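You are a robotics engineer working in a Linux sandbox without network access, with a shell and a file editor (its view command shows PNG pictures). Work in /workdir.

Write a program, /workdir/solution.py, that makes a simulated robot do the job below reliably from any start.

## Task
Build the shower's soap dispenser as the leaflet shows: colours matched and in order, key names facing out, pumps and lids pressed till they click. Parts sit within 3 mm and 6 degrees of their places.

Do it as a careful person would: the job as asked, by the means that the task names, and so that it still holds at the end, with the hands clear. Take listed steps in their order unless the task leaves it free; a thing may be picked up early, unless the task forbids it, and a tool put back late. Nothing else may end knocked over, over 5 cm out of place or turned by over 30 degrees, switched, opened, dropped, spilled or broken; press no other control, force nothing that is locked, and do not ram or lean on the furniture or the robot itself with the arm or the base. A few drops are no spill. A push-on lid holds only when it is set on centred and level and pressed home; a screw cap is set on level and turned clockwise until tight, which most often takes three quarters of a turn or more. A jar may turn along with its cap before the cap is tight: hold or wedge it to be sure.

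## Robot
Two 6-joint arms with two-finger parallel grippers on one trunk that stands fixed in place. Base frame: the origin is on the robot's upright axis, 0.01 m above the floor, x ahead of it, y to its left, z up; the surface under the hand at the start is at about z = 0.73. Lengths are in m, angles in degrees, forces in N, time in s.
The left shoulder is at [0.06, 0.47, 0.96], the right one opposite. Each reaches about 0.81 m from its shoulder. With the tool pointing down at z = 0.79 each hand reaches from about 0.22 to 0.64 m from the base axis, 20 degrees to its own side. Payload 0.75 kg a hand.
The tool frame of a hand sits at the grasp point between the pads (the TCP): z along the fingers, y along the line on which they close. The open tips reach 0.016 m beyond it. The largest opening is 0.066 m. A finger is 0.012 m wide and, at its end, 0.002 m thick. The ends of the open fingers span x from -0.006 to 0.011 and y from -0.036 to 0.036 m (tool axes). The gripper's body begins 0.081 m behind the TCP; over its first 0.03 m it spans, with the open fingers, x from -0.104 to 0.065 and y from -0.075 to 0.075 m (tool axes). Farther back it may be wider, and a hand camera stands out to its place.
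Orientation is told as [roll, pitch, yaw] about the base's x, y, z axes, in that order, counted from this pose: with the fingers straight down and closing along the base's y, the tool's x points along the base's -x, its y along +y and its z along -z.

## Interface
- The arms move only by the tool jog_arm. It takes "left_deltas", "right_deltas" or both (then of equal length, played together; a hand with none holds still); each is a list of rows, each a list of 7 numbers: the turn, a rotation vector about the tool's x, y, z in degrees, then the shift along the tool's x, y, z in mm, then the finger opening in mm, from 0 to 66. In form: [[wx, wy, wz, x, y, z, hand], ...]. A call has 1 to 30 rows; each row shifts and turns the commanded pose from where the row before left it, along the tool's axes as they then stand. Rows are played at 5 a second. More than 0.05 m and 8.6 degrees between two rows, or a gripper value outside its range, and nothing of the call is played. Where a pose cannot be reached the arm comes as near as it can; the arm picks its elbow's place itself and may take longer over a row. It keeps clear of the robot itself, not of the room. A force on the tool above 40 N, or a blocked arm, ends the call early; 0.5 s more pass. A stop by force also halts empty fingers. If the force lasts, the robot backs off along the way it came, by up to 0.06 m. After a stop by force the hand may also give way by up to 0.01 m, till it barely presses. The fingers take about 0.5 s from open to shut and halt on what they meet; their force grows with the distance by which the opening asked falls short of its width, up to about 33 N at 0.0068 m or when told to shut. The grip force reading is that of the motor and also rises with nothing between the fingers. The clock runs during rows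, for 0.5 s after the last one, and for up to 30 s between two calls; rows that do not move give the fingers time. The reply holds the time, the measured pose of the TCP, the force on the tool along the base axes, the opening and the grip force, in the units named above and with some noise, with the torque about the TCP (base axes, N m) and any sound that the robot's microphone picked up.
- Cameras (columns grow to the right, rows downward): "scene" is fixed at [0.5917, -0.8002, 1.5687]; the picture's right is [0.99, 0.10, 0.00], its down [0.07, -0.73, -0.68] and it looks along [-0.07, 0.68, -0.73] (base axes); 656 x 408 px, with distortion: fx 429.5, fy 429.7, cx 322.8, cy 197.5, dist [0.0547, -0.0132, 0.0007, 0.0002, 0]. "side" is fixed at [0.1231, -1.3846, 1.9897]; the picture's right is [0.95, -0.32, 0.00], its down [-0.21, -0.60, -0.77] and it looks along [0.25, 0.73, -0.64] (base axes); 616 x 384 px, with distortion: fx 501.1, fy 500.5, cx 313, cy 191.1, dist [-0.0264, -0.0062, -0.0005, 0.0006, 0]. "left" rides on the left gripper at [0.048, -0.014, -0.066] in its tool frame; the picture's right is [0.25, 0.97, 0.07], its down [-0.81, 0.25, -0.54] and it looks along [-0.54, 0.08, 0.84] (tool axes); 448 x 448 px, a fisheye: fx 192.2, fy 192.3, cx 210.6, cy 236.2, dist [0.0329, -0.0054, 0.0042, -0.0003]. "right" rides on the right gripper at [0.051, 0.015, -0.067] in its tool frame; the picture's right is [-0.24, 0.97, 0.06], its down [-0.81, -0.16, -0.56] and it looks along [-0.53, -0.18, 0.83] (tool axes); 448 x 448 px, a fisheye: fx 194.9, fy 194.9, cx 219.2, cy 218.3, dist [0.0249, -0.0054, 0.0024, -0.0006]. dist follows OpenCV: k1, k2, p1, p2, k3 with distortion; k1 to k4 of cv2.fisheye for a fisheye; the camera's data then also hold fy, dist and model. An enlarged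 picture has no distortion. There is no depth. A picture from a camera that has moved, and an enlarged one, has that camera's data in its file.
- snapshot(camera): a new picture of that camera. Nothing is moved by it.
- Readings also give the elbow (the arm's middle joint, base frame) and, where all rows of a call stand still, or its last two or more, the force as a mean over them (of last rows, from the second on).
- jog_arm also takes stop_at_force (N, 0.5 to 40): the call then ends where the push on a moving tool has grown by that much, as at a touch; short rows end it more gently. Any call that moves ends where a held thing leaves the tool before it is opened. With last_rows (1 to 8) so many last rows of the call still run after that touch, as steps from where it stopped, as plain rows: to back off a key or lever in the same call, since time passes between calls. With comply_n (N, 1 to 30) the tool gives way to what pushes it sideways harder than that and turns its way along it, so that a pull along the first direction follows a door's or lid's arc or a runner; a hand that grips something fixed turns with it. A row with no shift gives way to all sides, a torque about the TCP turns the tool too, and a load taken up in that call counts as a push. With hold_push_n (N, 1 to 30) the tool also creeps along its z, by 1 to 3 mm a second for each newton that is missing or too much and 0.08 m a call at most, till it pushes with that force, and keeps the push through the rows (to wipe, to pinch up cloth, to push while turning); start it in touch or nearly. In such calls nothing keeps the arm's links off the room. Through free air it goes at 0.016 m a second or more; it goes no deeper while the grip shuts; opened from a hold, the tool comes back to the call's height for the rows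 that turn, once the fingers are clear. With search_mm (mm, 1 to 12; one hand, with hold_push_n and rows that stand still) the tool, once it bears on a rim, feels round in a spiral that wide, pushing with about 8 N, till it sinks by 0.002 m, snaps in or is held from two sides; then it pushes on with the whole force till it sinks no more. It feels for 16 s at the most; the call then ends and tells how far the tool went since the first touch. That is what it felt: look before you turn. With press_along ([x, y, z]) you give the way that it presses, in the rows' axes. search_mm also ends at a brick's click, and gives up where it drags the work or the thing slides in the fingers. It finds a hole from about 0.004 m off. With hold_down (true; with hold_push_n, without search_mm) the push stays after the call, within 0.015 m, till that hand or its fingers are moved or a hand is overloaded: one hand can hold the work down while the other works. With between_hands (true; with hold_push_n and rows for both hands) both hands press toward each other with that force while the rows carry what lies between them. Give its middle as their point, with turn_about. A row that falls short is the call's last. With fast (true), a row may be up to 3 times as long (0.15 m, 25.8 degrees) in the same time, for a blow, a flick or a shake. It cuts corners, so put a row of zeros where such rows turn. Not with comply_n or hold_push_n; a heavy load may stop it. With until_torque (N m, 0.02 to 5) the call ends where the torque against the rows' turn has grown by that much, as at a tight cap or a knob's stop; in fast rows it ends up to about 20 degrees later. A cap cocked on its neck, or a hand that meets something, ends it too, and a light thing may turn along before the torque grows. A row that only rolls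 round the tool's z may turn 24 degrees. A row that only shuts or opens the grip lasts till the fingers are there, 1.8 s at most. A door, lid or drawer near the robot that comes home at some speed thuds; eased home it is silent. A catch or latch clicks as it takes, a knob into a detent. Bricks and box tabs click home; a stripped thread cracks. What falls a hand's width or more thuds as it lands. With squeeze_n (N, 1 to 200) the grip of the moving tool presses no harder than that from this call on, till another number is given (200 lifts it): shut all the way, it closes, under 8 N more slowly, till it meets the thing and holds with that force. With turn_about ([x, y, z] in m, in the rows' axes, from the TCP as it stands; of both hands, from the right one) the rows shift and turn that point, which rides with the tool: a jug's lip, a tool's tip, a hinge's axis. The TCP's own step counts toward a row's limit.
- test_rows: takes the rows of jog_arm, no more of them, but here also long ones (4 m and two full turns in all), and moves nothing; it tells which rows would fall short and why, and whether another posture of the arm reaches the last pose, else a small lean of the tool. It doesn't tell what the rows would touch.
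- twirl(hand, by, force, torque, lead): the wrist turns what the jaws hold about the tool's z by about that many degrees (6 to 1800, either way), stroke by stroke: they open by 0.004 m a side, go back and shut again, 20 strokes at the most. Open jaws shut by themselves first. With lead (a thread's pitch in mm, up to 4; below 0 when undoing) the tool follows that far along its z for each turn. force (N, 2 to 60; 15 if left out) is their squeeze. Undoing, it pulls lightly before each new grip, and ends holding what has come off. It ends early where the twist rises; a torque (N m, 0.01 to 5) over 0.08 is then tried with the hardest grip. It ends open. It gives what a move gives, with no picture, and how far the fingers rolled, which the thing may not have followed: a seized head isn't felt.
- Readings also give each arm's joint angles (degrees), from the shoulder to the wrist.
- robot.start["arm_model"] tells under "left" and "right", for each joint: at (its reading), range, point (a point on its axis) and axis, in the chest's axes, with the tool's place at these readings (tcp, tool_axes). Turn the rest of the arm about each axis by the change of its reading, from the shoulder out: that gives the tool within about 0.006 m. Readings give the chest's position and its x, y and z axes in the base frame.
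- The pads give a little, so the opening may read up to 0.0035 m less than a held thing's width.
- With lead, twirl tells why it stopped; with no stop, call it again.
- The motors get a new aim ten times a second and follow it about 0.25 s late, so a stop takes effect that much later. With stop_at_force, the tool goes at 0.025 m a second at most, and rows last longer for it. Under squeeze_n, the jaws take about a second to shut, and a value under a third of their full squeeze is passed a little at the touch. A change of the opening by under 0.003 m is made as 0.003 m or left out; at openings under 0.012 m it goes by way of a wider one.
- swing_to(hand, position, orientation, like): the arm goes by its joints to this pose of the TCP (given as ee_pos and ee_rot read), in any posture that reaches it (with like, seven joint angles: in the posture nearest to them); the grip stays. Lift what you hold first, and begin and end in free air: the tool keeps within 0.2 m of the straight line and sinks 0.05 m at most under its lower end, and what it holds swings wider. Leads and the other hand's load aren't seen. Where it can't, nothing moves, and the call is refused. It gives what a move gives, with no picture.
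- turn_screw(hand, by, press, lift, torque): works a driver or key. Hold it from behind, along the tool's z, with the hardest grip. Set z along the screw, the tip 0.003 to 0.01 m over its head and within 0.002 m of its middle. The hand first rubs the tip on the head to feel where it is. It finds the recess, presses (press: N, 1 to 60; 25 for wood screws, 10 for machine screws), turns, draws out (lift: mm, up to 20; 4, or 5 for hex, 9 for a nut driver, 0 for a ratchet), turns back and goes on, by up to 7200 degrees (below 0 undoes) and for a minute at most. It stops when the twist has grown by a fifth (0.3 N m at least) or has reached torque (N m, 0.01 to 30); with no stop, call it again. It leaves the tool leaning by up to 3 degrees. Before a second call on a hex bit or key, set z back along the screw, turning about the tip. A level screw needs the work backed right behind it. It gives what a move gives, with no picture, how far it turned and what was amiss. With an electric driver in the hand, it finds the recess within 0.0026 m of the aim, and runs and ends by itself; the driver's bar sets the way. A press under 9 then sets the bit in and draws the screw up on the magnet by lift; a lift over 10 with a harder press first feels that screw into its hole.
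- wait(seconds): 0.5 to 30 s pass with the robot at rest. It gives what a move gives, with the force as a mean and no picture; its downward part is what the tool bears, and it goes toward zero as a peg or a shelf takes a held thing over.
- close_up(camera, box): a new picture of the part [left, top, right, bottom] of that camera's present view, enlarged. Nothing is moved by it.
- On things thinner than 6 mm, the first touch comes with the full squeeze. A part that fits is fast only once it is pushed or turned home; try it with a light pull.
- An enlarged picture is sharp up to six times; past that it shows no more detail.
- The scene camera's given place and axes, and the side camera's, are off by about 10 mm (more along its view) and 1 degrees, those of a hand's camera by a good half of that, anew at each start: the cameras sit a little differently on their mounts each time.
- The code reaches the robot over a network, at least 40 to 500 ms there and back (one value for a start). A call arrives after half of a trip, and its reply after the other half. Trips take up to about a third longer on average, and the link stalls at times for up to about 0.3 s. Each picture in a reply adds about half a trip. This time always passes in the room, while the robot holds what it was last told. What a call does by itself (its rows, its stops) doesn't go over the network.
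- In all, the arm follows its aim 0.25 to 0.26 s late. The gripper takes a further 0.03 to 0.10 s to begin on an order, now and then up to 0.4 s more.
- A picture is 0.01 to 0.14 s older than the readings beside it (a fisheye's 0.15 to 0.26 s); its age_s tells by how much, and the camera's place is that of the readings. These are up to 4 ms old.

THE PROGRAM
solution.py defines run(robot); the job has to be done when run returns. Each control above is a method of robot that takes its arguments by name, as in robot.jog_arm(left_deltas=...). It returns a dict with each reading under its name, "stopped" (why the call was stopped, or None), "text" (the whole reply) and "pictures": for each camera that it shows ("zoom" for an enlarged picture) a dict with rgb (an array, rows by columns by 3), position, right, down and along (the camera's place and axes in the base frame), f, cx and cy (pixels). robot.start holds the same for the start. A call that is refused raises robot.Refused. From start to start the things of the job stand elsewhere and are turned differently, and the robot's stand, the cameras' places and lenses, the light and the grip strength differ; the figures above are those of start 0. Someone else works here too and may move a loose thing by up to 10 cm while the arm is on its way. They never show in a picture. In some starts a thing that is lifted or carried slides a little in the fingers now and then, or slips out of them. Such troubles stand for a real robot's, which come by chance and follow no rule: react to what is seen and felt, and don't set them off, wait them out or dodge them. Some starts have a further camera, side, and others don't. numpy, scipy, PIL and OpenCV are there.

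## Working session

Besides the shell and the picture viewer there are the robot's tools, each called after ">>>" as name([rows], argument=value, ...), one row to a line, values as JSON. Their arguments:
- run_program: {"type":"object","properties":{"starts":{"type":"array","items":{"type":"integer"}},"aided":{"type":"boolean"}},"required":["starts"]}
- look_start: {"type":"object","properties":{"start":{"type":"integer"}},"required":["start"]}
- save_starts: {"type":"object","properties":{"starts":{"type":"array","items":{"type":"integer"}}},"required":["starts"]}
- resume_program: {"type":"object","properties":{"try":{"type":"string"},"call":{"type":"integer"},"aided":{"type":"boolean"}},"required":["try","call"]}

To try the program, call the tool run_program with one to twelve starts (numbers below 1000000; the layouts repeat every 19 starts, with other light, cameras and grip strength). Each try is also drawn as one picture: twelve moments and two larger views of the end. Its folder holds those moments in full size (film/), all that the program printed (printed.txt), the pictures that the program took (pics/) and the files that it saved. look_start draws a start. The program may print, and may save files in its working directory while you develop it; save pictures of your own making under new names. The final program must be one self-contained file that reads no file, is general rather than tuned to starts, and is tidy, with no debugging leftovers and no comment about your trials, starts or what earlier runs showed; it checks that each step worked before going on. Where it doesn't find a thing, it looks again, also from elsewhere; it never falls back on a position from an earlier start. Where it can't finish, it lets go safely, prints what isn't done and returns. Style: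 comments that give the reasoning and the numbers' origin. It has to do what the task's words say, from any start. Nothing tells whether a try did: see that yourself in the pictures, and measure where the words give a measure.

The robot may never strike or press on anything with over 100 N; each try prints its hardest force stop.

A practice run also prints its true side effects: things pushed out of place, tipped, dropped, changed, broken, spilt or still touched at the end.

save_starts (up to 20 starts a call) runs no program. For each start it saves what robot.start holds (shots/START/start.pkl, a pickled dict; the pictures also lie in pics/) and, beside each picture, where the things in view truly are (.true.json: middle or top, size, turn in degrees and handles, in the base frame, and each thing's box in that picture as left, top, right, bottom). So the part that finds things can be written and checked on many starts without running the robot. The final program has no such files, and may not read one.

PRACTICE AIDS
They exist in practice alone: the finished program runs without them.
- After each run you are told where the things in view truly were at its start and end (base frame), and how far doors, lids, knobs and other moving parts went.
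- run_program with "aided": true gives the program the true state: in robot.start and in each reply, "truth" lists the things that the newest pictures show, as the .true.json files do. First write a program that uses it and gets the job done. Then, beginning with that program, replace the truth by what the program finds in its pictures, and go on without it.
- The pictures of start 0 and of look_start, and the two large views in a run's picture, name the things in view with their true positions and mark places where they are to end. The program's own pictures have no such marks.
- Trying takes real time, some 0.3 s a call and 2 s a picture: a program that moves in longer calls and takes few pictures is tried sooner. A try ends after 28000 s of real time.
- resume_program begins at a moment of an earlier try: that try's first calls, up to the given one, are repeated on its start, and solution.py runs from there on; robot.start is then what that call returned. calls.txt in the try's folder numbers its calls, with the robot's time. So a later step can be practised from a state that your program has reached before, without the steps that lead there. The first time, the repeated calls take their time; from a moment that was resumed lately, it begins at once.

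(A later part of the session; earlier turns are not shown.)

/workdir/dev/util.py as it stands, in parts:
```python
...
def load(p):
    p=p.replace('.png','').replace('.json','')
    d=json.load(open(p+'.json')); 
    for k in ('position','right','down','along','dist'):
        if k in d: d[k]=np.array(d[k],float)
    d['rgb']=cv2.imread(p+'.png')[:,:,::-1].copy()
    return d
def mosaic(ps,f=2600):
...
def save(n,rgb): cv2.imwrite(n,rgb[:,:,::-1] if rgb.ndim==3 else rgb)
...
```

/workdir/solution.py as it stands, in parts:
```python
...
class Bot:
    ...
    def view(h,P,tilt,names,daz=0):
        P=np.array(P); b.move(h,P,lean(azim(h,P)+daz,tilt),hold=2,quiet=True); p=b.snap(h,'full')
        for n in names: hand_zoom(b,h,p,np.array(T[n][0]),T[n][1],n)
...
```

View /workdir/pics/a.png

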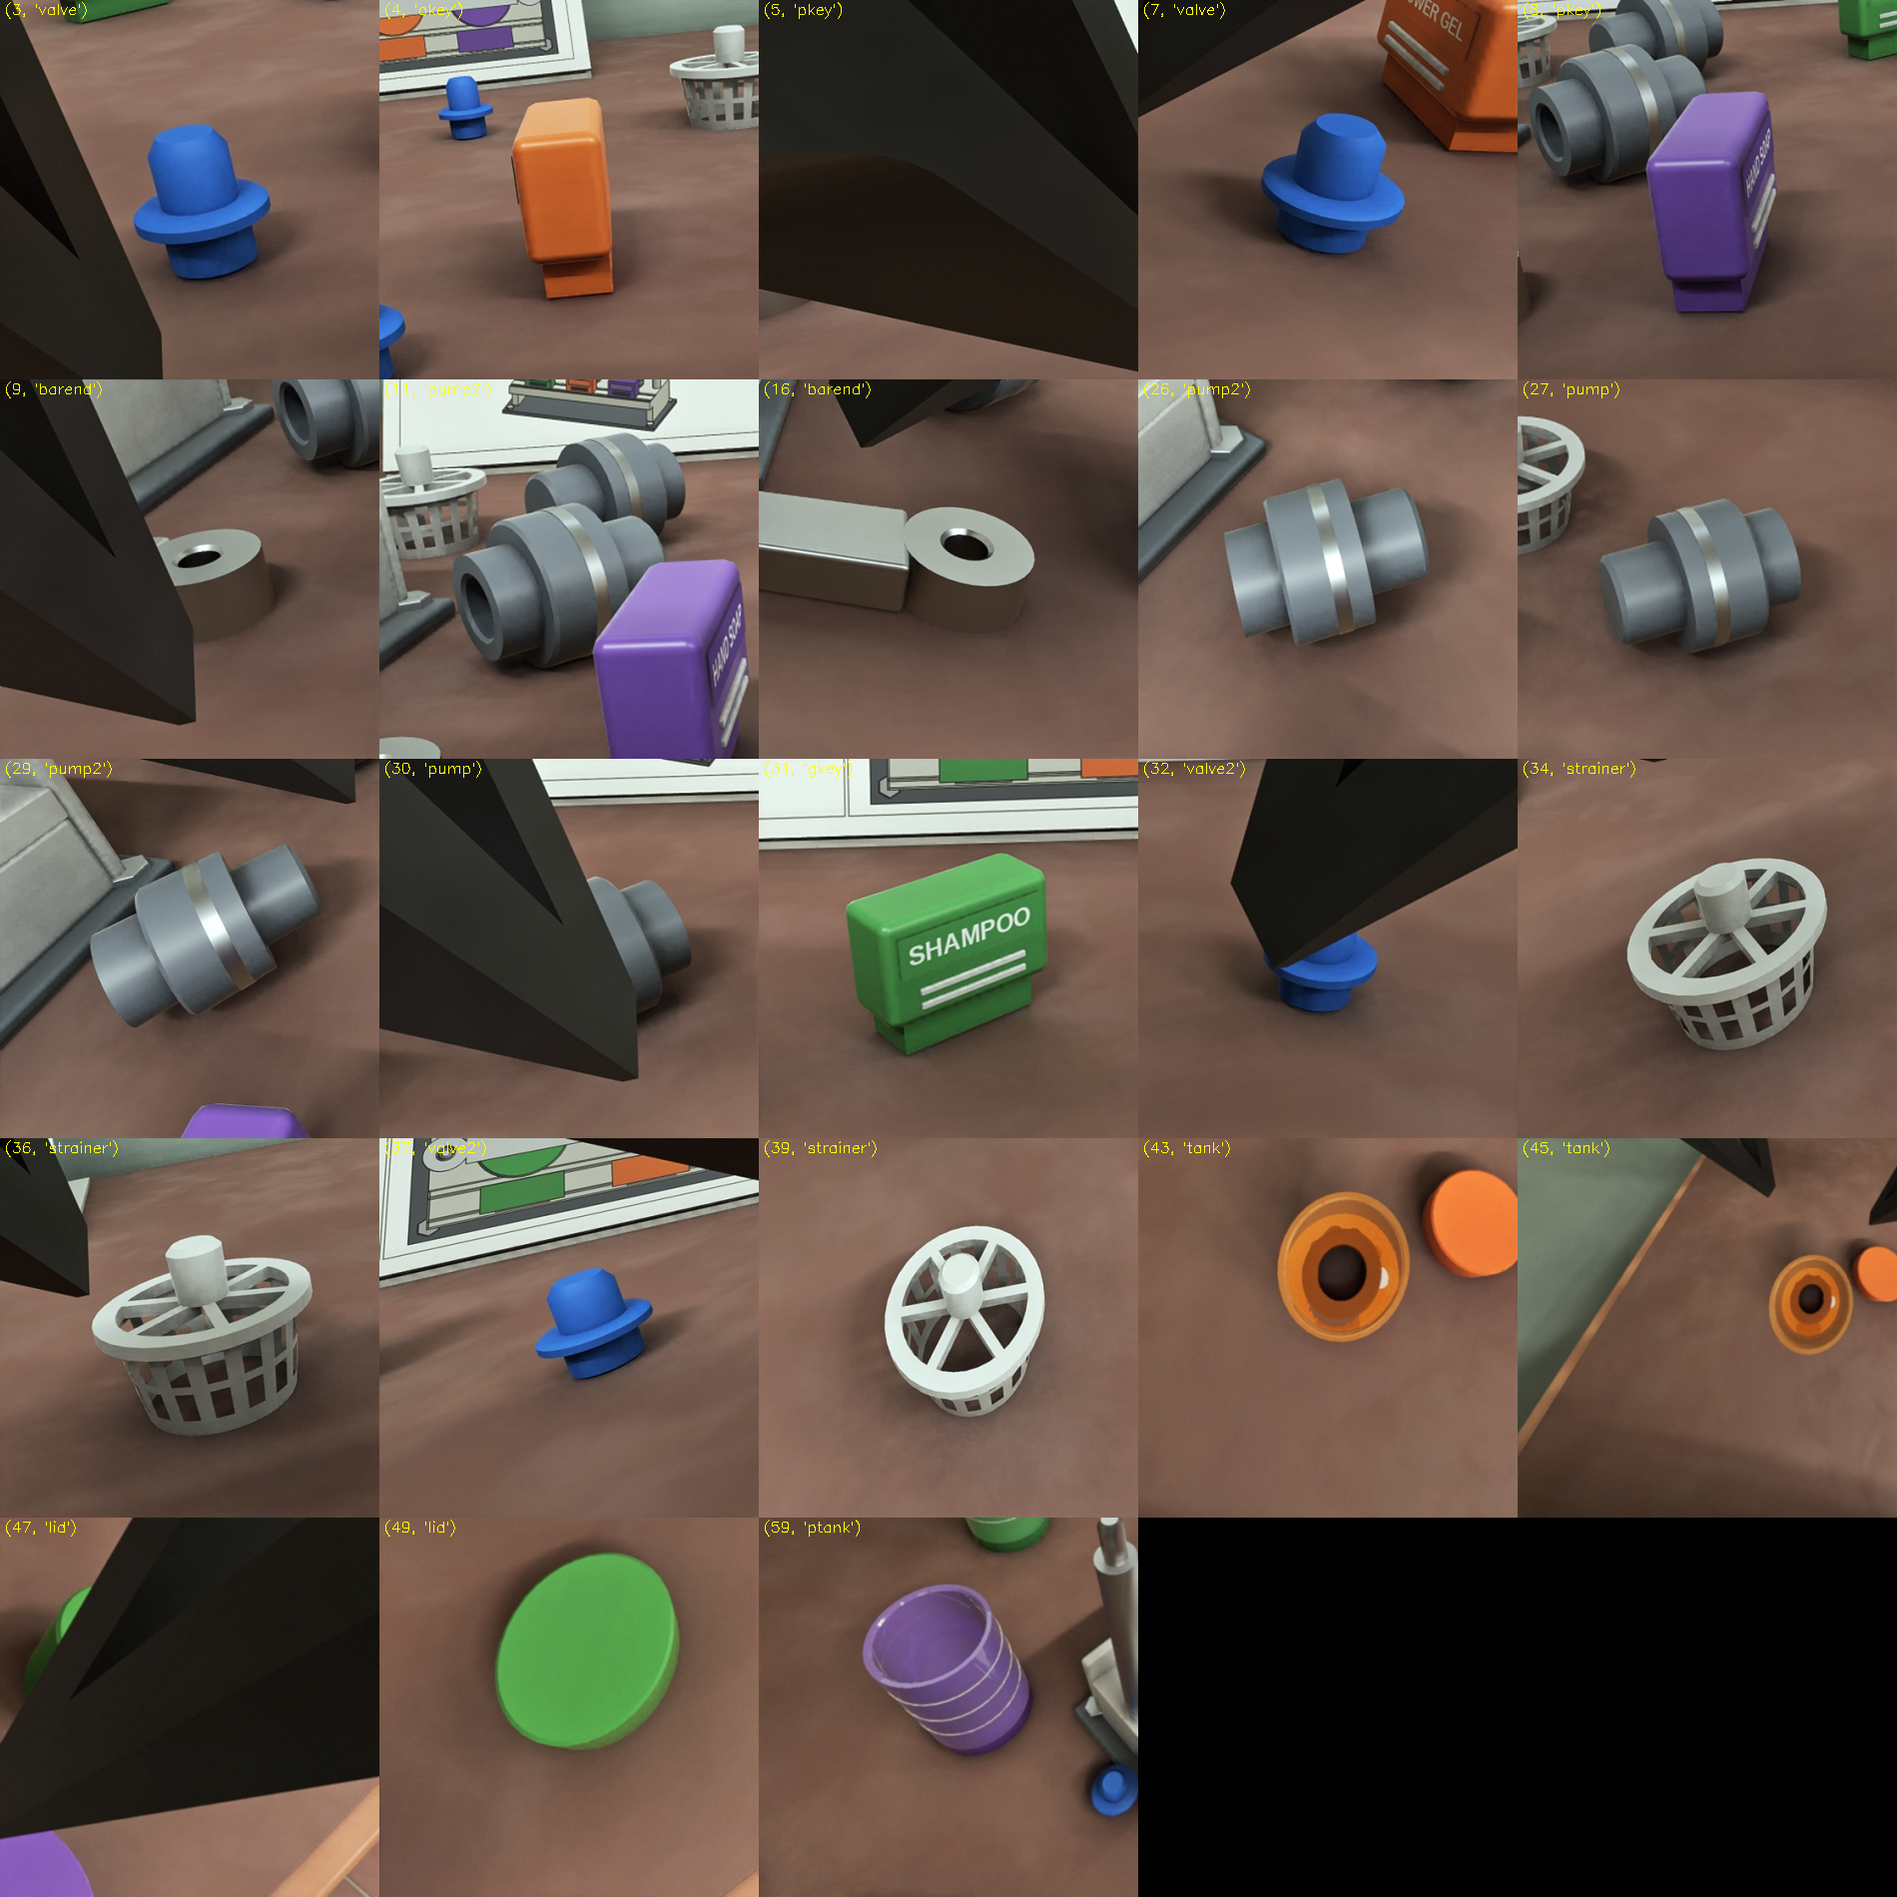

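View /workdir/pics/b.png

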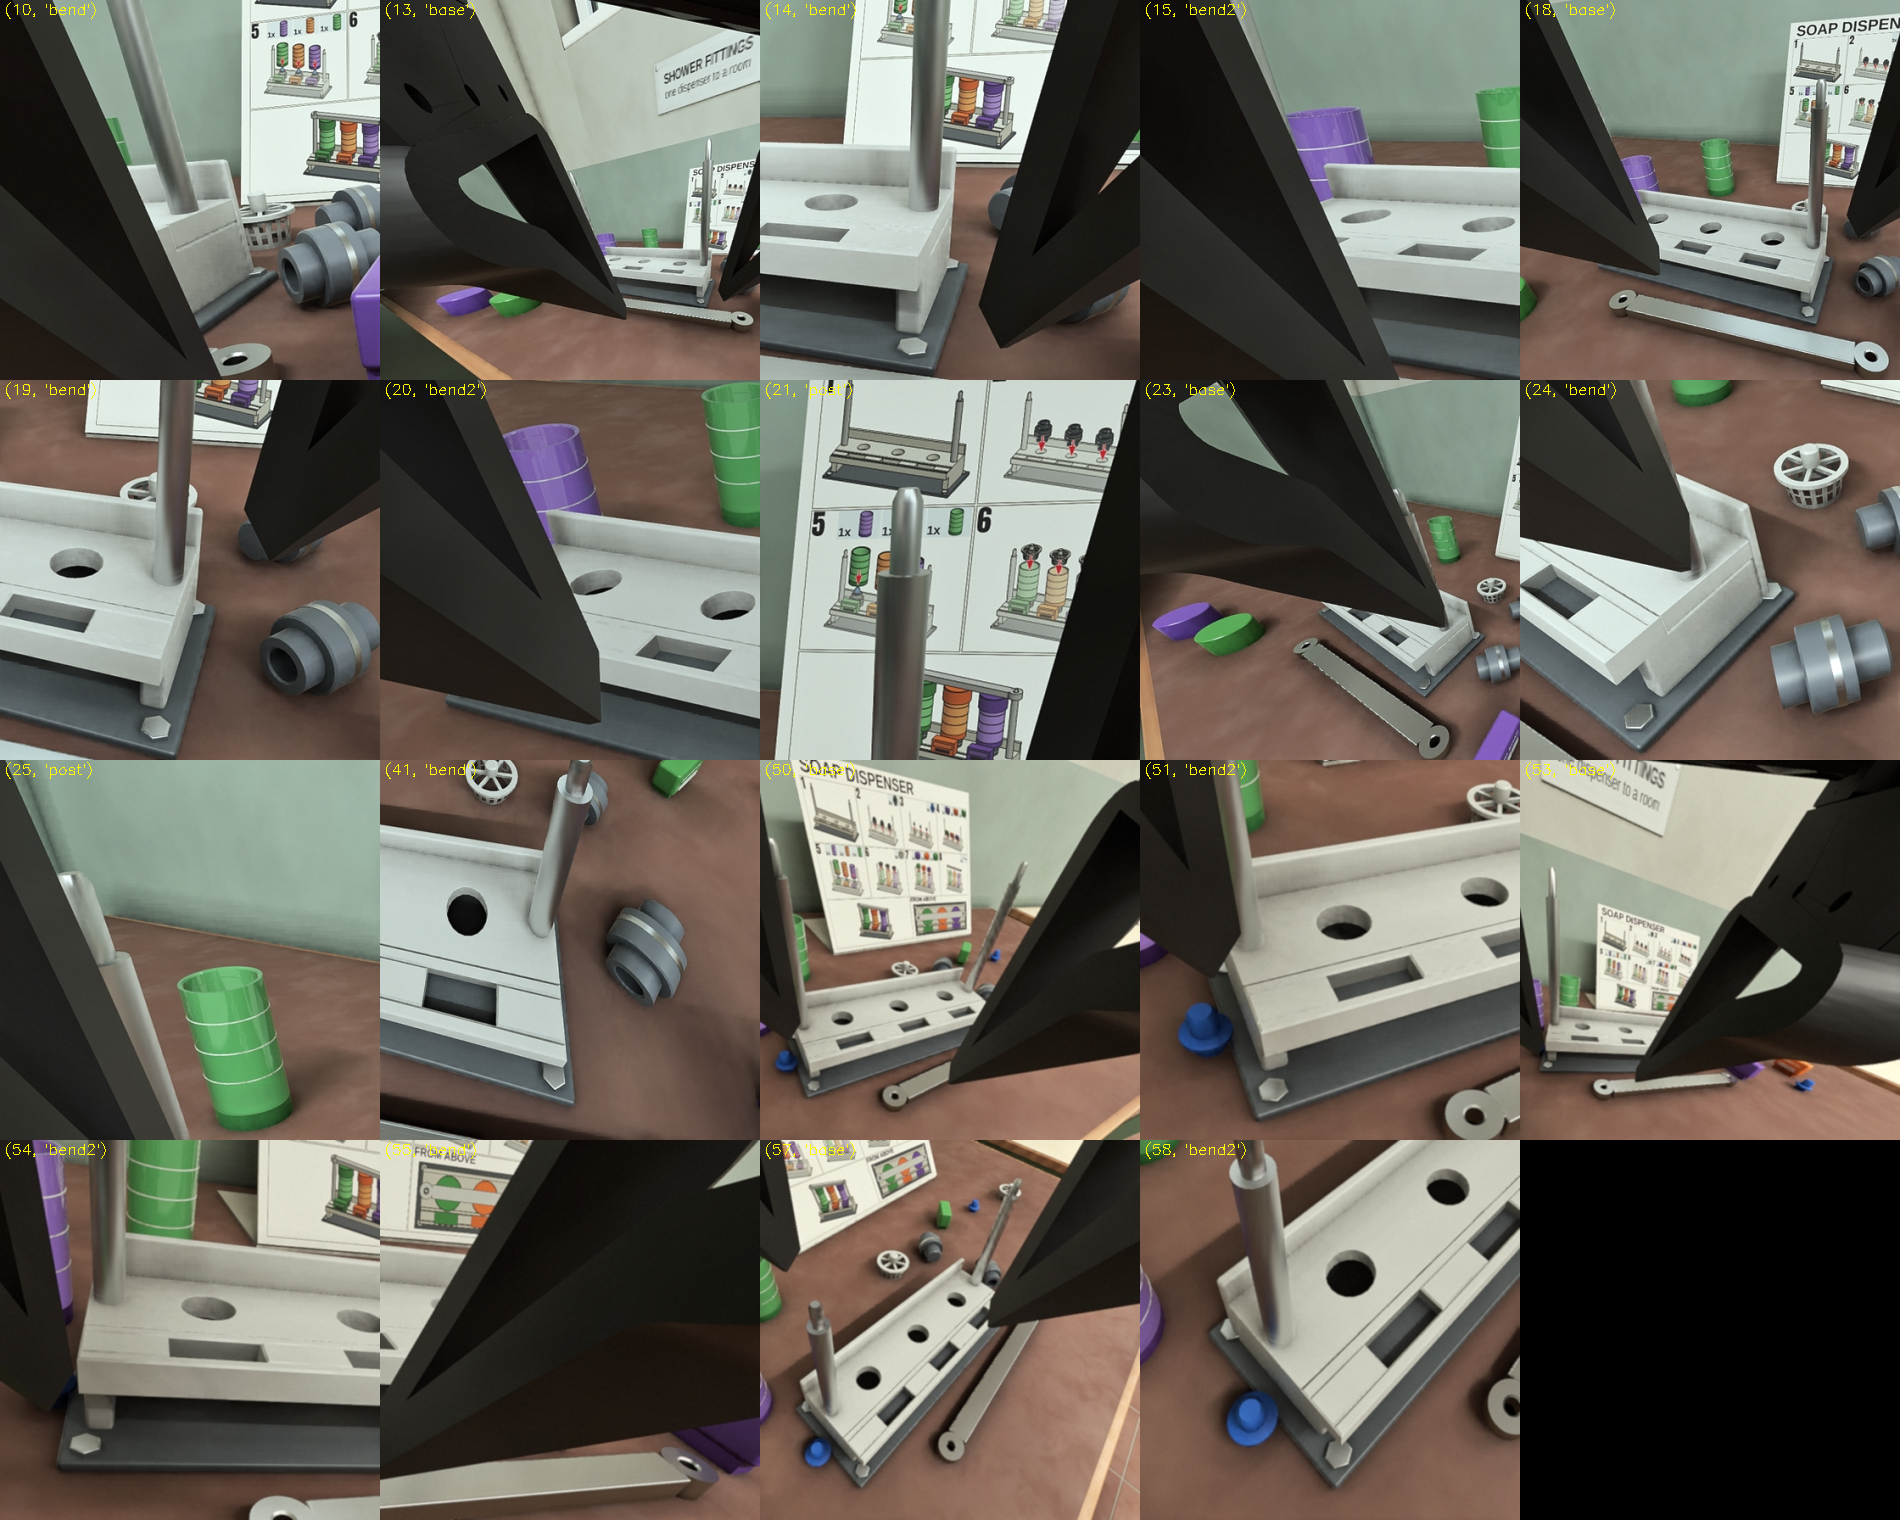

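```bash
cd /workdir; python3 -c "
import sys; sys.path.insert(0,'dev')
from util import *
from scipy.optimize import least_squares
from scipy.spatial.transform import Rotation as Rot
ps=[load('runs/004_start0/pics/%03d_zoom'%i) for i in range(11,21)]
m=mosaic(ps)
R=np.array([m['right'],m['down'],m['along']]); C=m['position']
pts=[([.509,-.376,.755],(391,1555)),([.742,-.31,.755],(1071,1436)),([.661,-.06,.767],(846,885)),([.748,-.423,.767],(1114,1730)),([.518,.301,.767],(568,354)),([.34,.127,.759],(166,565)),([.68,.129,.82],(899,495)),([.556,.178,.82],(631,416)),([.339,.461,.82],(264,80)),([.571,-.405,.768],(563,1632))]
P=np.array([p for p,_ in pts]);U=np.array([u for _,u in pts])
def pr(x,P):
    d=(P-C-x[3:6])@(R@Rot.from_rotvec(x[:3]).as_matrix()).T; return d[:,:2]/d[:,2:]*2600+[m['cx'],m['cy']]
o=least_squares(lambda x:(pr(x,P)-U).ravel(),np.zeros(6)); print(o.x,o.fun.round(1)); x=o.x
R2=R@Rot.from_rotvec(x[:3]).as_matrix(); C2=C+x[3:]
def bp(u,z):
    d=R2.T@np.r_[(np.array(u)-[m['cx'],m['cy']])/2600,1]; return C2+d*(z-C2[2])/d[2]
for z in (.77,.775,.78,.785,.79): 
    a,b=bp((483,572),z),bp((572,955),z); print(z,a,b,np.linalg.norm(a-b), (bp((447,990),z)+bp((371,573),z))/2)
print((bp((436,1076),.737)+bp((358,633),.737))/2)
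for z in (.89,.9,.91,.92,.93,.94): print(z,bp((477,334),z),bp((574,718),z),bp((476,292),z),bp((574,672),z))
z=.775
a,b=bp((483,572),z),bp((572,955),z); c=(a+b)/2; ex=(b-a)/np.linalg.norm(a-b); ey=np.cross([0,0,1],ex); print(c,np.degrees(np.arctan2(ex[1],ex[0])))
def L(u,z): d=bp(u,z)-c; return np.round([d@ex/.992*1000,d@ey/.992*1000],1)
for u in [(447,990),(645,963),(371,573),(541,553),(496,634),(523,750),(392,617),(424,616),(436,671),(402,674),(413,731),(447,729),(459,792),(424,794),(437,857),(472,854),(486,923),(449,925),(514,979)]: print(u,L(u,z))
for u in [(436,1076),(682,1042),(358,633),(455,1052),(657,1027),(481,1048),(641,1033)]: print('plate',u,L(u,.737))
for u in [(541,523),(552,523),(646,930),(660,929)]: print('wall',u,L(u,.797))
print(bp((98,445),.759),bp((326,253),.759),bp((622,1132),.749))
"

```

```text
[ 0.00695762 -0.00370064  0.01421671  0.00618516 -0.00424512 -0.01156001] [-1.7  1.4 -0.5  1.4 -0.5 -3.1  0.1 -1.2  0.8 -2.3 -0.1 -0.2  0.9  2.2
 -0.2  1.2 -0.3  0.9  1.7 -0.4]
0.77 [0.49183587 0.12096497 0.77      ] [ 0.55113945 -0.11244373  0.77      ] 0.24082469094365525 [ 0.47142544 -0.00955972  0.77      ]
0.775 [0.49250951 0.11508666 0.775     ] [ 0.55143638 -0.11683939  0.775     ] 0.2392949459498753 [ 0.47222873 -0.01460892  0.775     ]
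0.78 [0.49318314 0.10920835 0.78      ] [ 0.55173332 -0.12123506  0.78      ] 0.23776520095609524 [ 0.47303201 -0.01965812  0.78      ]
0.785 [0.49385678 0.10333005 0.785     ] [ 0.55203025 -0.12563073  0.785     ] 0.2362354559623152 [ 0.4738353  -0.02470732  0.785     ]
0.79 [0.49453042 0.09745174 0.79      ] [ 0.55232719 -0.1300264   0.79      ] 0.23470571096853524 [ 0.47463859 -0.02975651  0.79      ]
[ 0.46611916 -0.02104822  0.737     ]
0.89 [0.48958139 0.13853709 0.89      ] [ 0.55008253 -0.10057123  0.89      ] [0.48594423 0.17008758 0.89      ] [ 0.54817388 -0.07531254  0.89      ]
0.9 [0.49120479 0.1244024  0.9       ] [ 0.55079906 -0.11112185  0.9       ] [0.48762215 0.15547996 0.9       ] [ 0.54891902 -0.08624177  0.9       ]
0.91 [0.49282819 0.1102677  0.91      ] [ 0.55151559 -0.12167247  0.91      ] [0.48930007 0.14087234 0.91      ] [ 0.54966416 -0.097171    0.91      ]
0.92 [0.4944516 0.096133  0.92     ] [ 0.55223212 -0.13222308  0.92      ] [0.49097799 0.12626472 0.92      ] [ 0.5504093  -0.10810023  0.92      ]
0.93 [0.496075  0.0819983 0.93     ] [ 0.55294865 -0.1427737   0.93      ] [0.49265592 0.1116571  0.93      ] [ 0.55115444 -0.11902946  0.93      ]
0.94 [0.49769841 0.0678636  0.94      ] [ 0.55366518 -0.15332432  0.94      ] [0.49433384 0.09704948 0.94      ] [ 0.55189958 -0.12995869  0.94      ]
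[ 0.52197295 -0.00087637  0.775     ] -75.74416066349728
(447, 990) [130.7 -52.4]
(645, 963) [129.7  28.3]
(371, 573) [-128.6  -51.6]
(541, 553) [-129.7   28.9]
(496, 634) [-76.7  -0.6]
(523, 750) [ 0.  -0.6]
(392, 617) [-96.2 -45.8]
(424, 616) [-94.5 -31.3]
(436, 671) [-56.6 -31. ]
(402, 674) [-57.2 -46.3]
(413, 731) [-19.7 -46.2]
(447, 729) [-18.5 -31.4]
(459, 792) [ 21.  -31.7]
(424, 794) [ 19.7 -46.7]
(437, 857) [ 57.5 -46.3]
(472, 854) [ 58.2 -31.6]
(486, 923) [ 97.7 -31.7]
(449, 925) [ 96.2 -46.7]
(514, 979) [129.4 -25.1]
plate (436, 1076) [142.9 -59.7]
plate (682, 1042) [141.8  42.5]
plate (358, 633) [-131.2  -59.4]
plate (455, 1052) [131.7 -50.3]
plate (657, 1027) [132.2  33.9]
plate (481, 1048) [131.3 -39.5]
plate (641, 1033) [134.3  26.8]
wall (541, 523) [-124.6   28.1]
wall (552, 523) [-123.7   33.1]
wall (646, 930) [131.7  27.6]
wall (660, 929) [132.1  33.2]
[0.28964787 0.21498006 0.759     ] [0.37927166 0.39132264 0.759     ] [ 0.57630048 -0.18406692  0.749     ]
```

```bash
cd /workdir; mkdir -p src; cat > src/a_geom.py <<'E'
import itertools

import cv2
import numpy as np
from scipy.spatial.transform import Rotation

MM = 0.001
DEG = np.pi / 180
EX, EY, EZ = np.eye(3)


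# ---------------------------------------------------------------- geometry

def turn(vector):
    """Rotation matrix of a rotation vector (radians)."""
    return cv2.Rodrigues(np.asarray(vector, float))[0]


def turn_vector(matrix):
    return Rotation.from_matrix(matrix[..., :3, :3]).as_rotvec()


def frame(rotation=np.eye(3), place=(0, 0, 0)):
    pose = np.eye(4)
    pose[:3, :3], pose[:3, 3] = rotation, place
    return pose


def shift(*place):
    return frame(place=place)


def spin(axis, angle):
    return frame(turn(axis * angle))


def inverse(pose):
    return frame(pose[:3, :3].T, -pose[:3, :3].T @ pose[:3, 3])


def carry(pose, points):
    return np.asarray(points) @ pose[:3, :3].T + pose[:3, 3]


def norm(vectors):
    return np.linalg.norm(vectors, axis=-1)


def unit(vectors):
    return vectors / (norm(vectors)[..., None] + 1e-12)


def difference(start, end):
    """Turn and shift that lead from one pose to another, in the axes of the first."""
    step = inverse(start) @ end
    return np.r_[turn_vector(step), step[:3, 3]]
E
cat > src/b_shape.py <<'E'


class Shape:
    """A rigid thing as edges (to find it in pictures) and solids (to hide and to hit)."""

    def __init__(self, spacing=3):
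        self.spacing = spacing
        self.points, self.tangents = np.zeros((0, 3)), np.zeros((0, 3))
        self.flanks = np.zeros((0, 5))      # x, y, z, radius, slope: outline points of turned parts
        self.fillets = np.zeros((0, 10))    # point, two face normals, radius: rounded box edges
        self.cones = np.zeros((0, 6))       # x, y, lower radius and z, upper radius and z
        self.boxes = np.zeros((0, 2, 3))    # lower and upper corner

    def steps(self, length):
        count = max(1, int(round(length / self.spacing)))
        return ((np.arange(count) + 0.5) / count)[:, None]

    def add_edge(self, points, tangents):
        self.points = np.vstack([self.points, points * MM])
        self.tangents = np.vstack([self.tangents, np.broadcast_to(tangents, points.shape)])

    def line(self, *corners):
        corners = np.array(corners, float)
        for a, b in zip(corners, corners[1:]):
            self.add_edge(a + self.steps(norm(b - a)) * (b - a), unit(b - a))
        return self

    def rings(self, *rings, x=0, y=0):
        for radius, z in rings:
            angle = 2 * np.pi * self.steps(max(2 * np.pi * radius, 16 * self.spacing))
            outward = np.cos(angle) * EX + np.sin(angle) * EY
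            self.add_edge(radius * outward + (x, y, z), np.cross(EZ, outward))
        return self

    def cone(self, low, high, x=0, y=0, outline=True):
        (r0, z0), (r1, z1) = low, high
        self.cones = np.vstack([self.cones, np.array([x, y, r0, z0, r1, z1]) * MM])
        if outline:
            flank = np.array([x, y, z0, r0, 0]) + self.steps(1.5 * (z1 - z0)) * [0, 0, z1 - z0, r1 - r0, 0]
            self.flanks = np.vstack([self.flanks, flank * MM + [0, 0, 0, 0, (r1 - r0) / (z1 - z0)]])
        return self

    def box(self, low, high, fillet=None):
        corners = np.array([low, high], float)
        self.boxes = np.vstack([self.boxes, corners[None] * MM])
        if fillet is not None:
            middle, half = corners.mean(0), (corners[1] - corners[0]) / 2 - fillet
            for axis, p, q in itertools.product(range(3), (-1, 1), (-1, 1)):
                along, a, b = np.roll(np.eye(3), -axis, 0) * [[1], [p], [q]]
                points = middle + half * (a + b + (2 * self.steps(2 * half[axis]) - 1) * along)
                rest = np.tile(np.r_[a, b, fillet * MM], (len(points), 1))
                self.fillets = np.vstack([self.fillets, np.hstack([points * MM, rest])])
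        return self

    def edges(self, eye):
        """Points on the edges and outlines, their directions, and which of them show from eye."""
        centre, radius, slope = self.flanks[:, :3], self.flanks[:, 3:4], self.flanks[:, 4:]
        to_eye = eye - centre
        cosine = (radius + slope * to_eye[:, 2:]) / (norm(to_eye[:, :2])[:, None] + 1e-9)
        points, tangents, shown = [self.points], [self.tangents], [np.ones(len(self.points), bool)]
        for side in (-1, 1):
            angle = np.arctan2(to_eye[:, 1:2], to_eye[:, :1]) + side * np.arccos(np.clip(cosine, -1, 1))
            outward = np.cos(angle) * EX + np.sin(angle) * EY
            points.append(centre + radius * outward)
            tangents.append(unit(EZ + slope * outward))
            shown.append(abs(cosine[:, 0]) < 0.95)
        centre, a, b, radius = np.split(self.fillets, [3, 6, 9], axis=1)
        facing_a, facing_b = (((eye - centre) * n).sum(1, keepdims=True) for n in (a, b))
        points.append(centre + radius * unit(a * abs(facing_b) + b * abs(facing_a)))
        tangents.append(np.cross(a, b))
        shown.append((facing_a * facing_b)[:, 0] < 0)
        points = np.vstack(points)
        return points, np.vstack(tangents), np.concatenate(shown) & ~self.hides(eye, points, -0.3 * MM)

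    def hides(self, eye, points, grow):
        """Whether a solid, grown on all sides, lies between eye and each point."""
        ray = (points - eye)[:, None] + 1e-12
        hidden = np.zeros(len(points), bool)
        if len(self.boxes):
            a, b = (self.boxes[:, 0] - grow - eye) / ray, (self.boxes[:, 1] + grow - eye) / ray
            hidden |= (np.minimum(a, b).max(2).clip(0) < np.maximum(a, b).min(2).clip(None, 1)).any(1)
        if len(self.cones):
            x, y, r0, z0, r1, z1 = self.cones.T
            dx, dy, dz = np.moveaxis(ray, 2, 0)
            a, b = (z0 - grow - eye[2]) / dz, (z1 + grow - eye[2]) / dz
            near, far = np.minimum(a, b).clip(0), np.maximum(a, b).clip(None, 1)
            slope = (r1 - r0) / (z1 - z0)
            x, y, r, dr = eye[0] - x, eye[1] - y, r0 + grow + slope * (eye[2] - z0), slope * dz
            deepest = (-(x * dx + y * dy - r * dr) / (dx * dx + dy * dy - dr * dr + 1e-15)).clip(near, far)
            for t in (near, far, deepest):
                hidden |= ((near < far) & (np.hypot(x + t * dx, y + t * dy) < r + t * dr)).any(1)
        return hidden

    def distance(self, points):
        """Distance of points from the solids; below zero inside."""
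        points = points[..., None, :]
        nearest = np.full(points.shape[:-2], np.inf)
        if len(self.boxes):
            gap = np.maximum(self.boxes[:, 0] - points, points - self.boxes[:, 1])
            nearest = (norm(gap.clip(0)) + gap.max(-1).clip(None, 0)).min(-1)
        if len(self.cones):
            x, y, r0, z0, r1, z1 = self.cones.T
            out = np.hypot(points[..., 0] - x, points[..., 1] - y) - np.maximum(r0, r1)
            over = np.maximum(z0 - points[..., 2], points[..., 2] - z1)
            gap = np.hypot(out.clip(0), over.clip(0)) + np.maximum(out, over).clip(None, 0)
            nearest = np.minimum(nearest, gap.min(-1))
        return nearest
E
cat > src/c_view.py <<'E'


# ---------------------------------------------------------------- pictures

class View:
    """One picture with its lens; chain leads from the world to the camera."""

    def __init__(self, picture):
        self.rgb = np.ascontiguousarray(picture["rgb"])
        self.size = np.array(self.rgb.shape[1::-1])
        self.focal = np.array([picture["f"], picture.get("fy", picture["f"])], float)
        self.centre = np.array([picture["cx"], picture["cy"]], float)
        self.fisheye = picture.get("model") == "fisheye"
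        self.dist = np.r_[picture.get("dist", []), np.zeros(5)][:5]
        axes = np.column_stack([picture[name] for name in ("right", "down", "along")])
        self.told = frame(turn(turn_vector(axes)), picture["position"])
        self.chain = [self.told]
        self.blockers = []                  # (shape, chain, margin) of the robot's own parts
        self.gradients = {}

    @property
    def pose(self):
        return product(self.chain)

    def project(self, points):
        """Pixels of points that are given in the camera's frame."""
        xy, z = points[..., :2], points[..., 2:]
        if self.fisheye:
            radius = norm(xy)[..., None] + 1e-12
            angle = np.arctan2(radius, z)
            xy = xy / radius * angle * np.polyval(np.r_[self.dist[3::-1], 1], angle.clip(0, 1.5) ** 2)
        else:
            k1, k2, p1, p2, k3 = self.dist
            xy = xy / z.clip(1e-3)
            r2 = (xy ** 2).sum(-1, keepdims=True).clip(0, 2)
            xy = xy * (np.polyval([k3, k2, k1, 1], r2) + 2 * xy.clip(-2, 2) @ [[p2], [p1]]) + r2 * [p2, p1]
        return xy * self.focal + self.centre

    def inside(self, pixels, border=2):
        inside = ((pixels >= border) & (pixels <= self.size - 1 - border)).all(-1)
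        # A fisheye's image circle ends 1.14 focal lengths from its centre.
        return inside & (norm((pixels - self.centre) / self.focal) < 1.1) if self.fisheye else inside

    def gradient(self, level=0):
        """Colour gradients along columns and rows, of the picture halved `level` times."""
        if level not in self.gradients:
            image = self.rgb.astype(np.float32)
            for _ in range(level):
                image = cv2.pyrDown(image)
            image = cv2.GaussianBlur(image, (0, 0), 0.7)
            self.gradients[level] = [cv2.Scharr(image, -1, *axis) / 32 for axis in ((1, 0), (0, 1))]
        return self.gradients[level]


def edge_score(gx, gy, nx, ny):
    """0..1 for an edge across the normal; half at 4 grey levels a pixel, which is above the grain."""
    across, along = ((gx * nx + gy * ny) ** 2).mean(-1), ((gx * ny - gy * nx) ** 2).mean(-1)
    strength = np.sqrt(np.maximum(across - 4 * along - 1, 0))
    return strength / (strength + 4), np.sqrt(across)


class Unknown:
    """A pose that is to be found: its best value, and what was believed of it beforehand."""

    def __init__(self, pose, degrees, millimetres):
        self.reset(pose, degrees, millimetres)

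    def reset(self, pose, degrees, millimetres):
        self.pose = self.prior = pose
        spread = np.r_[np.ones(3) * degrees * DEG, np.ones(3) * millimetres * MM]
        self.weight = np.diag(spread ** -2.0)


def product(chain):
    pose = np.eye(4)
    for link in chain:
        pose = pose @ getattr(link, "pose", link)
    return pose


class Sighting:
    """A shape in a view: ties the poses in both chains to the edges that the picture shows."""

    def __init__(self, view, shape, chain, blockers=()):
        self.view, self.shape, self.chain, self.blockers = view, shape, chain, list(blockers)

    def in_camera(self):
        return inverse(self.view.pose) @ product(self.chain)

    def outline(self):
        """Choose the model's edge points that should show, with their pixels and normals."""
        pose = self.in_camera()
        eye = inverse(pose)[:3, 3]
        points, tangents, shown = self.shape.edges(eye)
        pixels = self.view.project(carry(pose, points))
        step = self.view.project(carry(pose, points + tangents * MM)) - pixels
        per_mm = self.view.focal[0] * MM / norm(points - eye)
        shown &= self.view.inside(pixels) & (norm(step) > 0.25 * per_mm)
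        for shape, chain, margin in self.blockers + self.view.blockers:
            to_blocker = inverse(product(chain)) @ product(self.chain)
            shown[shown] = ~shape.hides(carry(to_blocker, eye), carry(to_blocker, points[shown]), margin)
        self.shown = shown
        self.points, self.pixels = points[shown], pixels[shown]
        self.normals = unit(step[shown]) @ [[0, 1], [-1, 0]]
        # An edge is found to 0.4 pixels, and the models are true to 0.2 mm.
        self.noise = np.hypot(0.4, 0.2 * per_mm[shown])
        return len(self.points)

    def slide(self, reach):
        """The shift in the picture, up to reach pixels, at which the outline fits best; and its score."""
        if self.outline() < 8:
            return np.zeros(2), 0.0
        level = int(np.clip(np.log2(min(np.ptp(self.pixels, axis=0).max() / 45, reach / 10)), 0, 2))
        reach = int(reach / 2 ** level) + 1
        bins = np.round(np.arctan2(*self.normals.T[::-1]) * 8 / np.pi).astype(int) % 8
        total = np.zeros((2 * reach + 1,) * 2, np.float32)
        pixels = np.round(self.pixels / 2 ** level).astype(int)
        low, high = pixels.min(0), pixels.max(0) + 2 * reach + 1
        gx, gy = (cv2.copyMakeBorder(g, *[reach, reach + 1] * 2, cv2.BORDER_CONSTANT)[low[1]:high[1], low[0]:high[0]]
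                  for g in self.view.gradient(level))
        for b in np.unique(bins):
            score = edge_score(gx, gy, float(np.cos(b * np.pi / 8)), float(np.sin(b * np.pi / 8)))[0]
            score = cv2.GaussianBlur(score, (0, 0), 0.8)
            for u, v in pixels[bins == b] - low:
                total += score[v:v + 2 * reach + 1, u:u + 2 * reach + 1]
        best = np.unravel_index(total.argmax(), total.shape)
        return (np.array(best[::-1]) - reach) * 2.0 ** level, total[best] / len(bins)

    def search(self, reach):
        """Collect the picture's edges along each point's normal."""
        self.offsets, self.scores = np.zeros((2, self.outline(), 1))
        if len(self.points):
            steps = np.arange(-int(reach) - 1, int(reach) + 2)
            track = (self.pixels[:, None] + steps[:, None] * self.normals[:, None]).astype(np.float32)
            gx, gy = (cv2.remap(g, track, None, cv2.INTER_CUBIC) for g in self.view.gradient())
            score, height = edge_score(gx, gy, *self.normals.T[:, :, None, None])
            before, peak, after = height[:, :-2], height[:, 1:-1], height[:, 2:]
            self.scores = score[:, 1:-1] * (peak > before) * (peak >= after)
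            self.offsets = steps[1:-1] + ((after - before) / (2 * (2 * peak - before - after).clip(1e-6))).clip(-1, 1)

    def misfit(self, slack):
        """Each point's distance in pixels from its likeliest edge, and that match's weight."""
        moved = self.view.project(carry(self.in_camera(), self.points)) - self.pixels
        errors = (moved * self.normals).sum(1)[:, None] - self.offsets
        weights = self.scores * np.exp(-0.5 * (errors / np.maximum(slack, 2 * self.noise)[:, None]) ** 2)
        best = np.arange(len(errors)), weights.argmax(1)
        return errors[best], weights[best]

    def quality(self):
        """Share of the expected edge points that lie on an edge."""
        return float((self.misfit(0)[1] > 0.2).sum() / max(len(self.points), 12))

    def slopes(self, free):
        """How each point's error changes with each free pose (turn, then shift, in its own axes)."""
        camera = self.view.pose
        points = carry(self.in_camera(), self.points)
        pixels = self.view.project(points)
        pull = np.column_stack([((self.view.project(points + 1e-5 * axis) - pixels) * self.normals).sum(1) / 1e-5
                                for axis in np.eye(3)])
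        points, pull = carry(camera, points), pull @ camera[:3, :3].T
        slopes = {}
        for sign, chain in ((1, self.chain), (-1, self.view.chain)):
            for i, link in enumerate(chain):
                if isinstance(link, Unknown) and link in free:
                    pose = product(chain[:i + 1])
                    local = sign * pull @ pose[:3, :3]
                    slope = np.hstack([np.cross(carry(inverse(pose), points), local), local])
                    slopes[link] = slopes.get(link, 0) + slope
        return slopes


def fit(sightings, free, slacks=(6, 3, 1.5, 0)):
    """Move the free poses till the models' edges lie on the pictures'; returns their covariance."""
    slots = {unknown: np.arange(6 * i, 6 * i + 6) for i, unknown in enumerate(free)}
    for slack in slacks:
        for sighting in sightings:
            sighting.search(2.5 * slack + 4)
        for _ in range(4):
            matrix, vector = np.zeros((6 * len(free),) * 2), np.zeros(6 * len(free))
            for unknown, slot in slots.items():
                matrix[np.ix_(slot, slot)] = unknown.weight
                vector[slot] = unknown.weight @ difference(unknown.prior, unknown.pose)
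            for sighting in sightings:
                slopes = sighting.slopes(slots)
                if slopes and len(sighting.points):
                    errors, weights = sighting.misfit(slack)
                    # Neighbouring points err alike, so six of them count as one.
                    weights = weights / np.maximum(slack / 2, sighting.noise) ** 2 / 6
                    slot, slope = np.concatenate([slots[u] for u in slopes]), np.hstack(list(slopes.values()))
                    matrix[np.ix_(slot, slot)] += slope.T * weights @ slope
                    vector[slot] += slope.T @ (weights * errors)
            step = -np.linalg.solve(matrix, vector)
            for unknown, slot in slots.items():
                unknown.pose = unknown.pose @ frame(turn(step[slot[:3]]), step[slot[3:]])
    return np.linalg.inv(matrix)
E
cat > dev/models0.py <<'E'
exec(''.join(open('/workdir/src/'+f).read() for f in ('a_geom.py','b_shape.py','c_view.py')))
from util import *
import os
D=dict(base=dict(deck=48.5,hx=130,front=-52,back=28,wall=33,wz=70,pitch=76,hr=12.8,sx=19.7,s0=-46.3,s1=-31.4,px=120,pr=7,sh=180,pin=4,tip=201,plx=137,pl0=-59.5,pl1=42,plz=6,fz=36),
 pump=dict(r0=12,r1=19,r2=13,rb=8,z1=16,z2=37,z3=49.5,b0=21,b1=25,c=1.5),
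 valve=dict(r0=7.3,r1=11.7,r2=6.5,r3=4.5,z1=9,z2=11.5,z3=22,z4=25.2),
 key=dict(hx=23.7,hy=8.7,z1=10,z2=38,tx=19,ty=6.7,f=2.5),
 tank=dict(r=24.8,ri=22,h=90.5,a=33,b=50,c=68,foot=12),
 strainer=dict(r0=17,r1=19.5,r=24.3,ri=20,z1=22,z2=24.5,k=5.5,z3=35,k2=4.5,z4=36.5),
 lid=dict(r=27.7,h=29,c=1.2),
 bar=dict(x=120,r=13,ri=5,h=13,hy=9.5,hx=108))
if os.path.exists('/workdir/dev/dims.json'): D=json.load(open('/workdir/dev/dims.json'))
class FShape(Shape):
    counts={}
    def __init__(s,name,sp=3): super().__init__(sp); s.name=name; s.k=0
    def steps(s,length):
        s.k+=1; key=(s.name,s.k)
        if key not in s.counts: s.counts[key]=length
        return super().steps(s.counts[key])
def build(n,d,sc):
    from types import SimpleNamespace
    p=SimpleNamespace(**{k:v*sc for k,v in d.items()}); s=FShape(n,5 if n in('base','bar') else 4 if n in('tank','lid') else 2.5)
    if n=='base':
        z=p.deck
        s.box((-p.plx,p.pl0,0),(p.plx,p.pl1,p.plz),1).box((-p.hx,p.front,p.fz),(p.hx,p.back,z)).box((-p.hx,p.back,p.plz),(p.hx,p.wall,p.wz),1).box((-p.hx,-40,p.plz),(p.hx,p.back,p.fz+2))
        s.line((-p.hx,p.back,z),(-p.hx,p.front,z),(p.hx,p.front,z),(p.hx,p.back,z)).line((-p.hx,p.front,p.fz),(p.hx,p.front,p.fz))
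        for x in(-p.pitch,0,p.pitch):
            s.rings((p.hr,z),x=x).line((x-p.sx,p.s0,z),(x+p.sx,p.s0,z),(x+p.sx,p.s1,z),(x-p.sx,p.s1,z),(x-p.sx,p.s0,z))
        for x in(-p.px,p.px):
            s.cone((p.pr,z),(p.pr,p.sh),x=x).cone((p.pin,p.sh),(p.pin,p.tip-4),x=x).cone((p.pin,p.tip-4),(2,p.tip),x=x).rings((p.pr,p.sh),(2,p.tip),x=x)
    if n=='pump':
        s.cone((p.r0-p.c,0),(p.r0,p.c)).cone((p.r0,p.c),(p.r0,p.z1)).cone((p.r1,p.z1),(p.r1,p.z2)).cone((p.r2,p.z2),(p.r2,p.z3)).rings((p.r0-p.c,0),(p.r1,p.z1),(p.r1,p.z2),(p.r2,p.z3),(p.rb,p.z3),(p.r1,p.b0),(p.r1,p.b1))
    if n=='valve':
        s.cone((p.r0,0),(p.r0,p.z1)).cone((p.r1,p.z1),(p.r1,p.z2)).cone((p.r2,p.z2),(p.r2,p.z3)).cone((p.r2,p.z3),(p.r3,p.z4)).rings((p.r0,0),(p.r1,p.z1),(p.r1,p.z2),(p.r3,p.z4))
    if n=='key': s.box((-p.hx,-p.hy,p.z1),(p.hx,p.hy,p.z2),p.f).box((-p.tx,-p.ty,0),(p.tx,p.ty,p.z1+1),0)
    if n=='tank': s.cone((p.r,0),(p.r,p.h)).rings((p.r,0),(p.r,p.h),(p.ri,p.h),(p.r,p.foot))
    if n=='strainer': s.cone((p.r0,0),(p.r1,p.z1)).cone((p.r,p.z1),(p.r,p.z2)).cone((p.k,p.z2),(p.k,p.z3)).cone((p.k,p.z3),(p.k2,p.z4)).rings((p.r0,0),(p.r,p.z1),(p.r,p.z2),(p.ri,p.z2),(p.k2,p.z4))
    if n=='lid': s.cone((p.r,0),(p.r,p.h-p.c)).cone((p.r,p.h-p.c),(p.r-p.c,p.h)).rings((p.r,0),(p.r-p.c*.3,p.h-p.c*.3))
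    if n=='bar':
        s.box((-p.hx,-p.hy,0),(p.hx,p.hy,p.h),.7)
        for x in(-p.x,p.x): s.cone((p.r,0),(p.r,p.h),x=x).rings((p.r,0),(p.r,p.h),(p.ri,p.h),x=x)
    return s
def truth_pose(t):
    k=t['name'].split()[-1]; c=np.array(t['centre'],float)
    if k=='pump':
        R=turn(EZ*t['yaw']*DEG)@turn(EX*np.pi/2); return k,frame(R,c-R[:,2]*t['size'][2]/2)
    c[2]=t['foot_top_z'][0]; return k,frame(turn(EZ*t['yaw']*DEG),c)
def draw(view,ss,up=1):
    im=cv2.resize(view.rgb,None,fx=up,fy=up,interpolation=cv2.INTER_CUBIC)
    for s in ss:
        if s.view is not view: continue
        s.search(4); e,w=s.misfit(0)
        for p,k in zip(s.pixels,w): cv2.circle(im,tuple(int(v) for v in np.round(((p+.5)*up-.5)*16)),14,(0,255,0) if k>.2 else (255,0,0),-1,cv2.LINE_AA,4)
    return im
E
cat > dev/t1.py <<'E'
from models0 import *
sc=.992
S={n:build(n,D[n],sc) for n in D}
tr=json.load(open('shots/0/pics/000_scene.true.json'))['things']
ps=[load('runs/004_start0/pics/%03d_zoom'%i) for i in range(11,21)]
m=mosaic(ps); v=View(m)
x=np.array([ 0.00695762,-0.00370064,0.01421671,0.00618516,-0.00424512,-0.01156001])
cam=Unknown(frame(turn(-x[:3])@v.told[:3,:3],v.told[:3,3]+x[3:]),1,10); v.chain=[cam]
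objs=[]
for t in tr:
    k,T=truth_pose(t); objs.append((k,Unknown(T,[.01,.01,1] if k!='pump' else [2,2,.1],[.4,.4,.3])))
objs.append(('base',Unknown(frame(turn(EZ*-75.74*DEG),[.5224,-.005,.7303]),[.01,.01,2],[5,5,.3])))
ss=[Sighting(v,S[k],[u],[(S[k2],[u2],0) for k2,u2 in objs if u2 is not u]) for k,u in objs]
fit(ss,[cam]+[u for k,u in objs],(3,1.5,0))
for s,(k,u) in zip(ss,objs): print(k,round(s.quality(),2),len(s.points),(difference(u.prior,u.pose)*1000).round(1))
save('pics/a.png',draw(v,ss))
E
PYTHONPATH=dev python3 dev/t1.py
```

```text
Traceback (most recent call last):
  File "/workdir/dev/t1.py", line 1, in <module>
    from models0 import *
  File "/workdir/dev/models0.py", line 1, in <module>
    exec(''.join(open('/workdir/src/'+f).read() for f in ('a_geom.py','b_shape.py','c_view.py')))
    ~~~~^^^^^^^^^^^^^^^^^^^^^^^^^^^^^^^^^^^^^^^^^^^^^^^^^^^^^^^^^^^^^^^^^^^^^^^^^^^^^^^^^^^^^^^^^
  File "<string>", line 3, in <module>
ModuleNotFoundError: No module named 'cv2'
```

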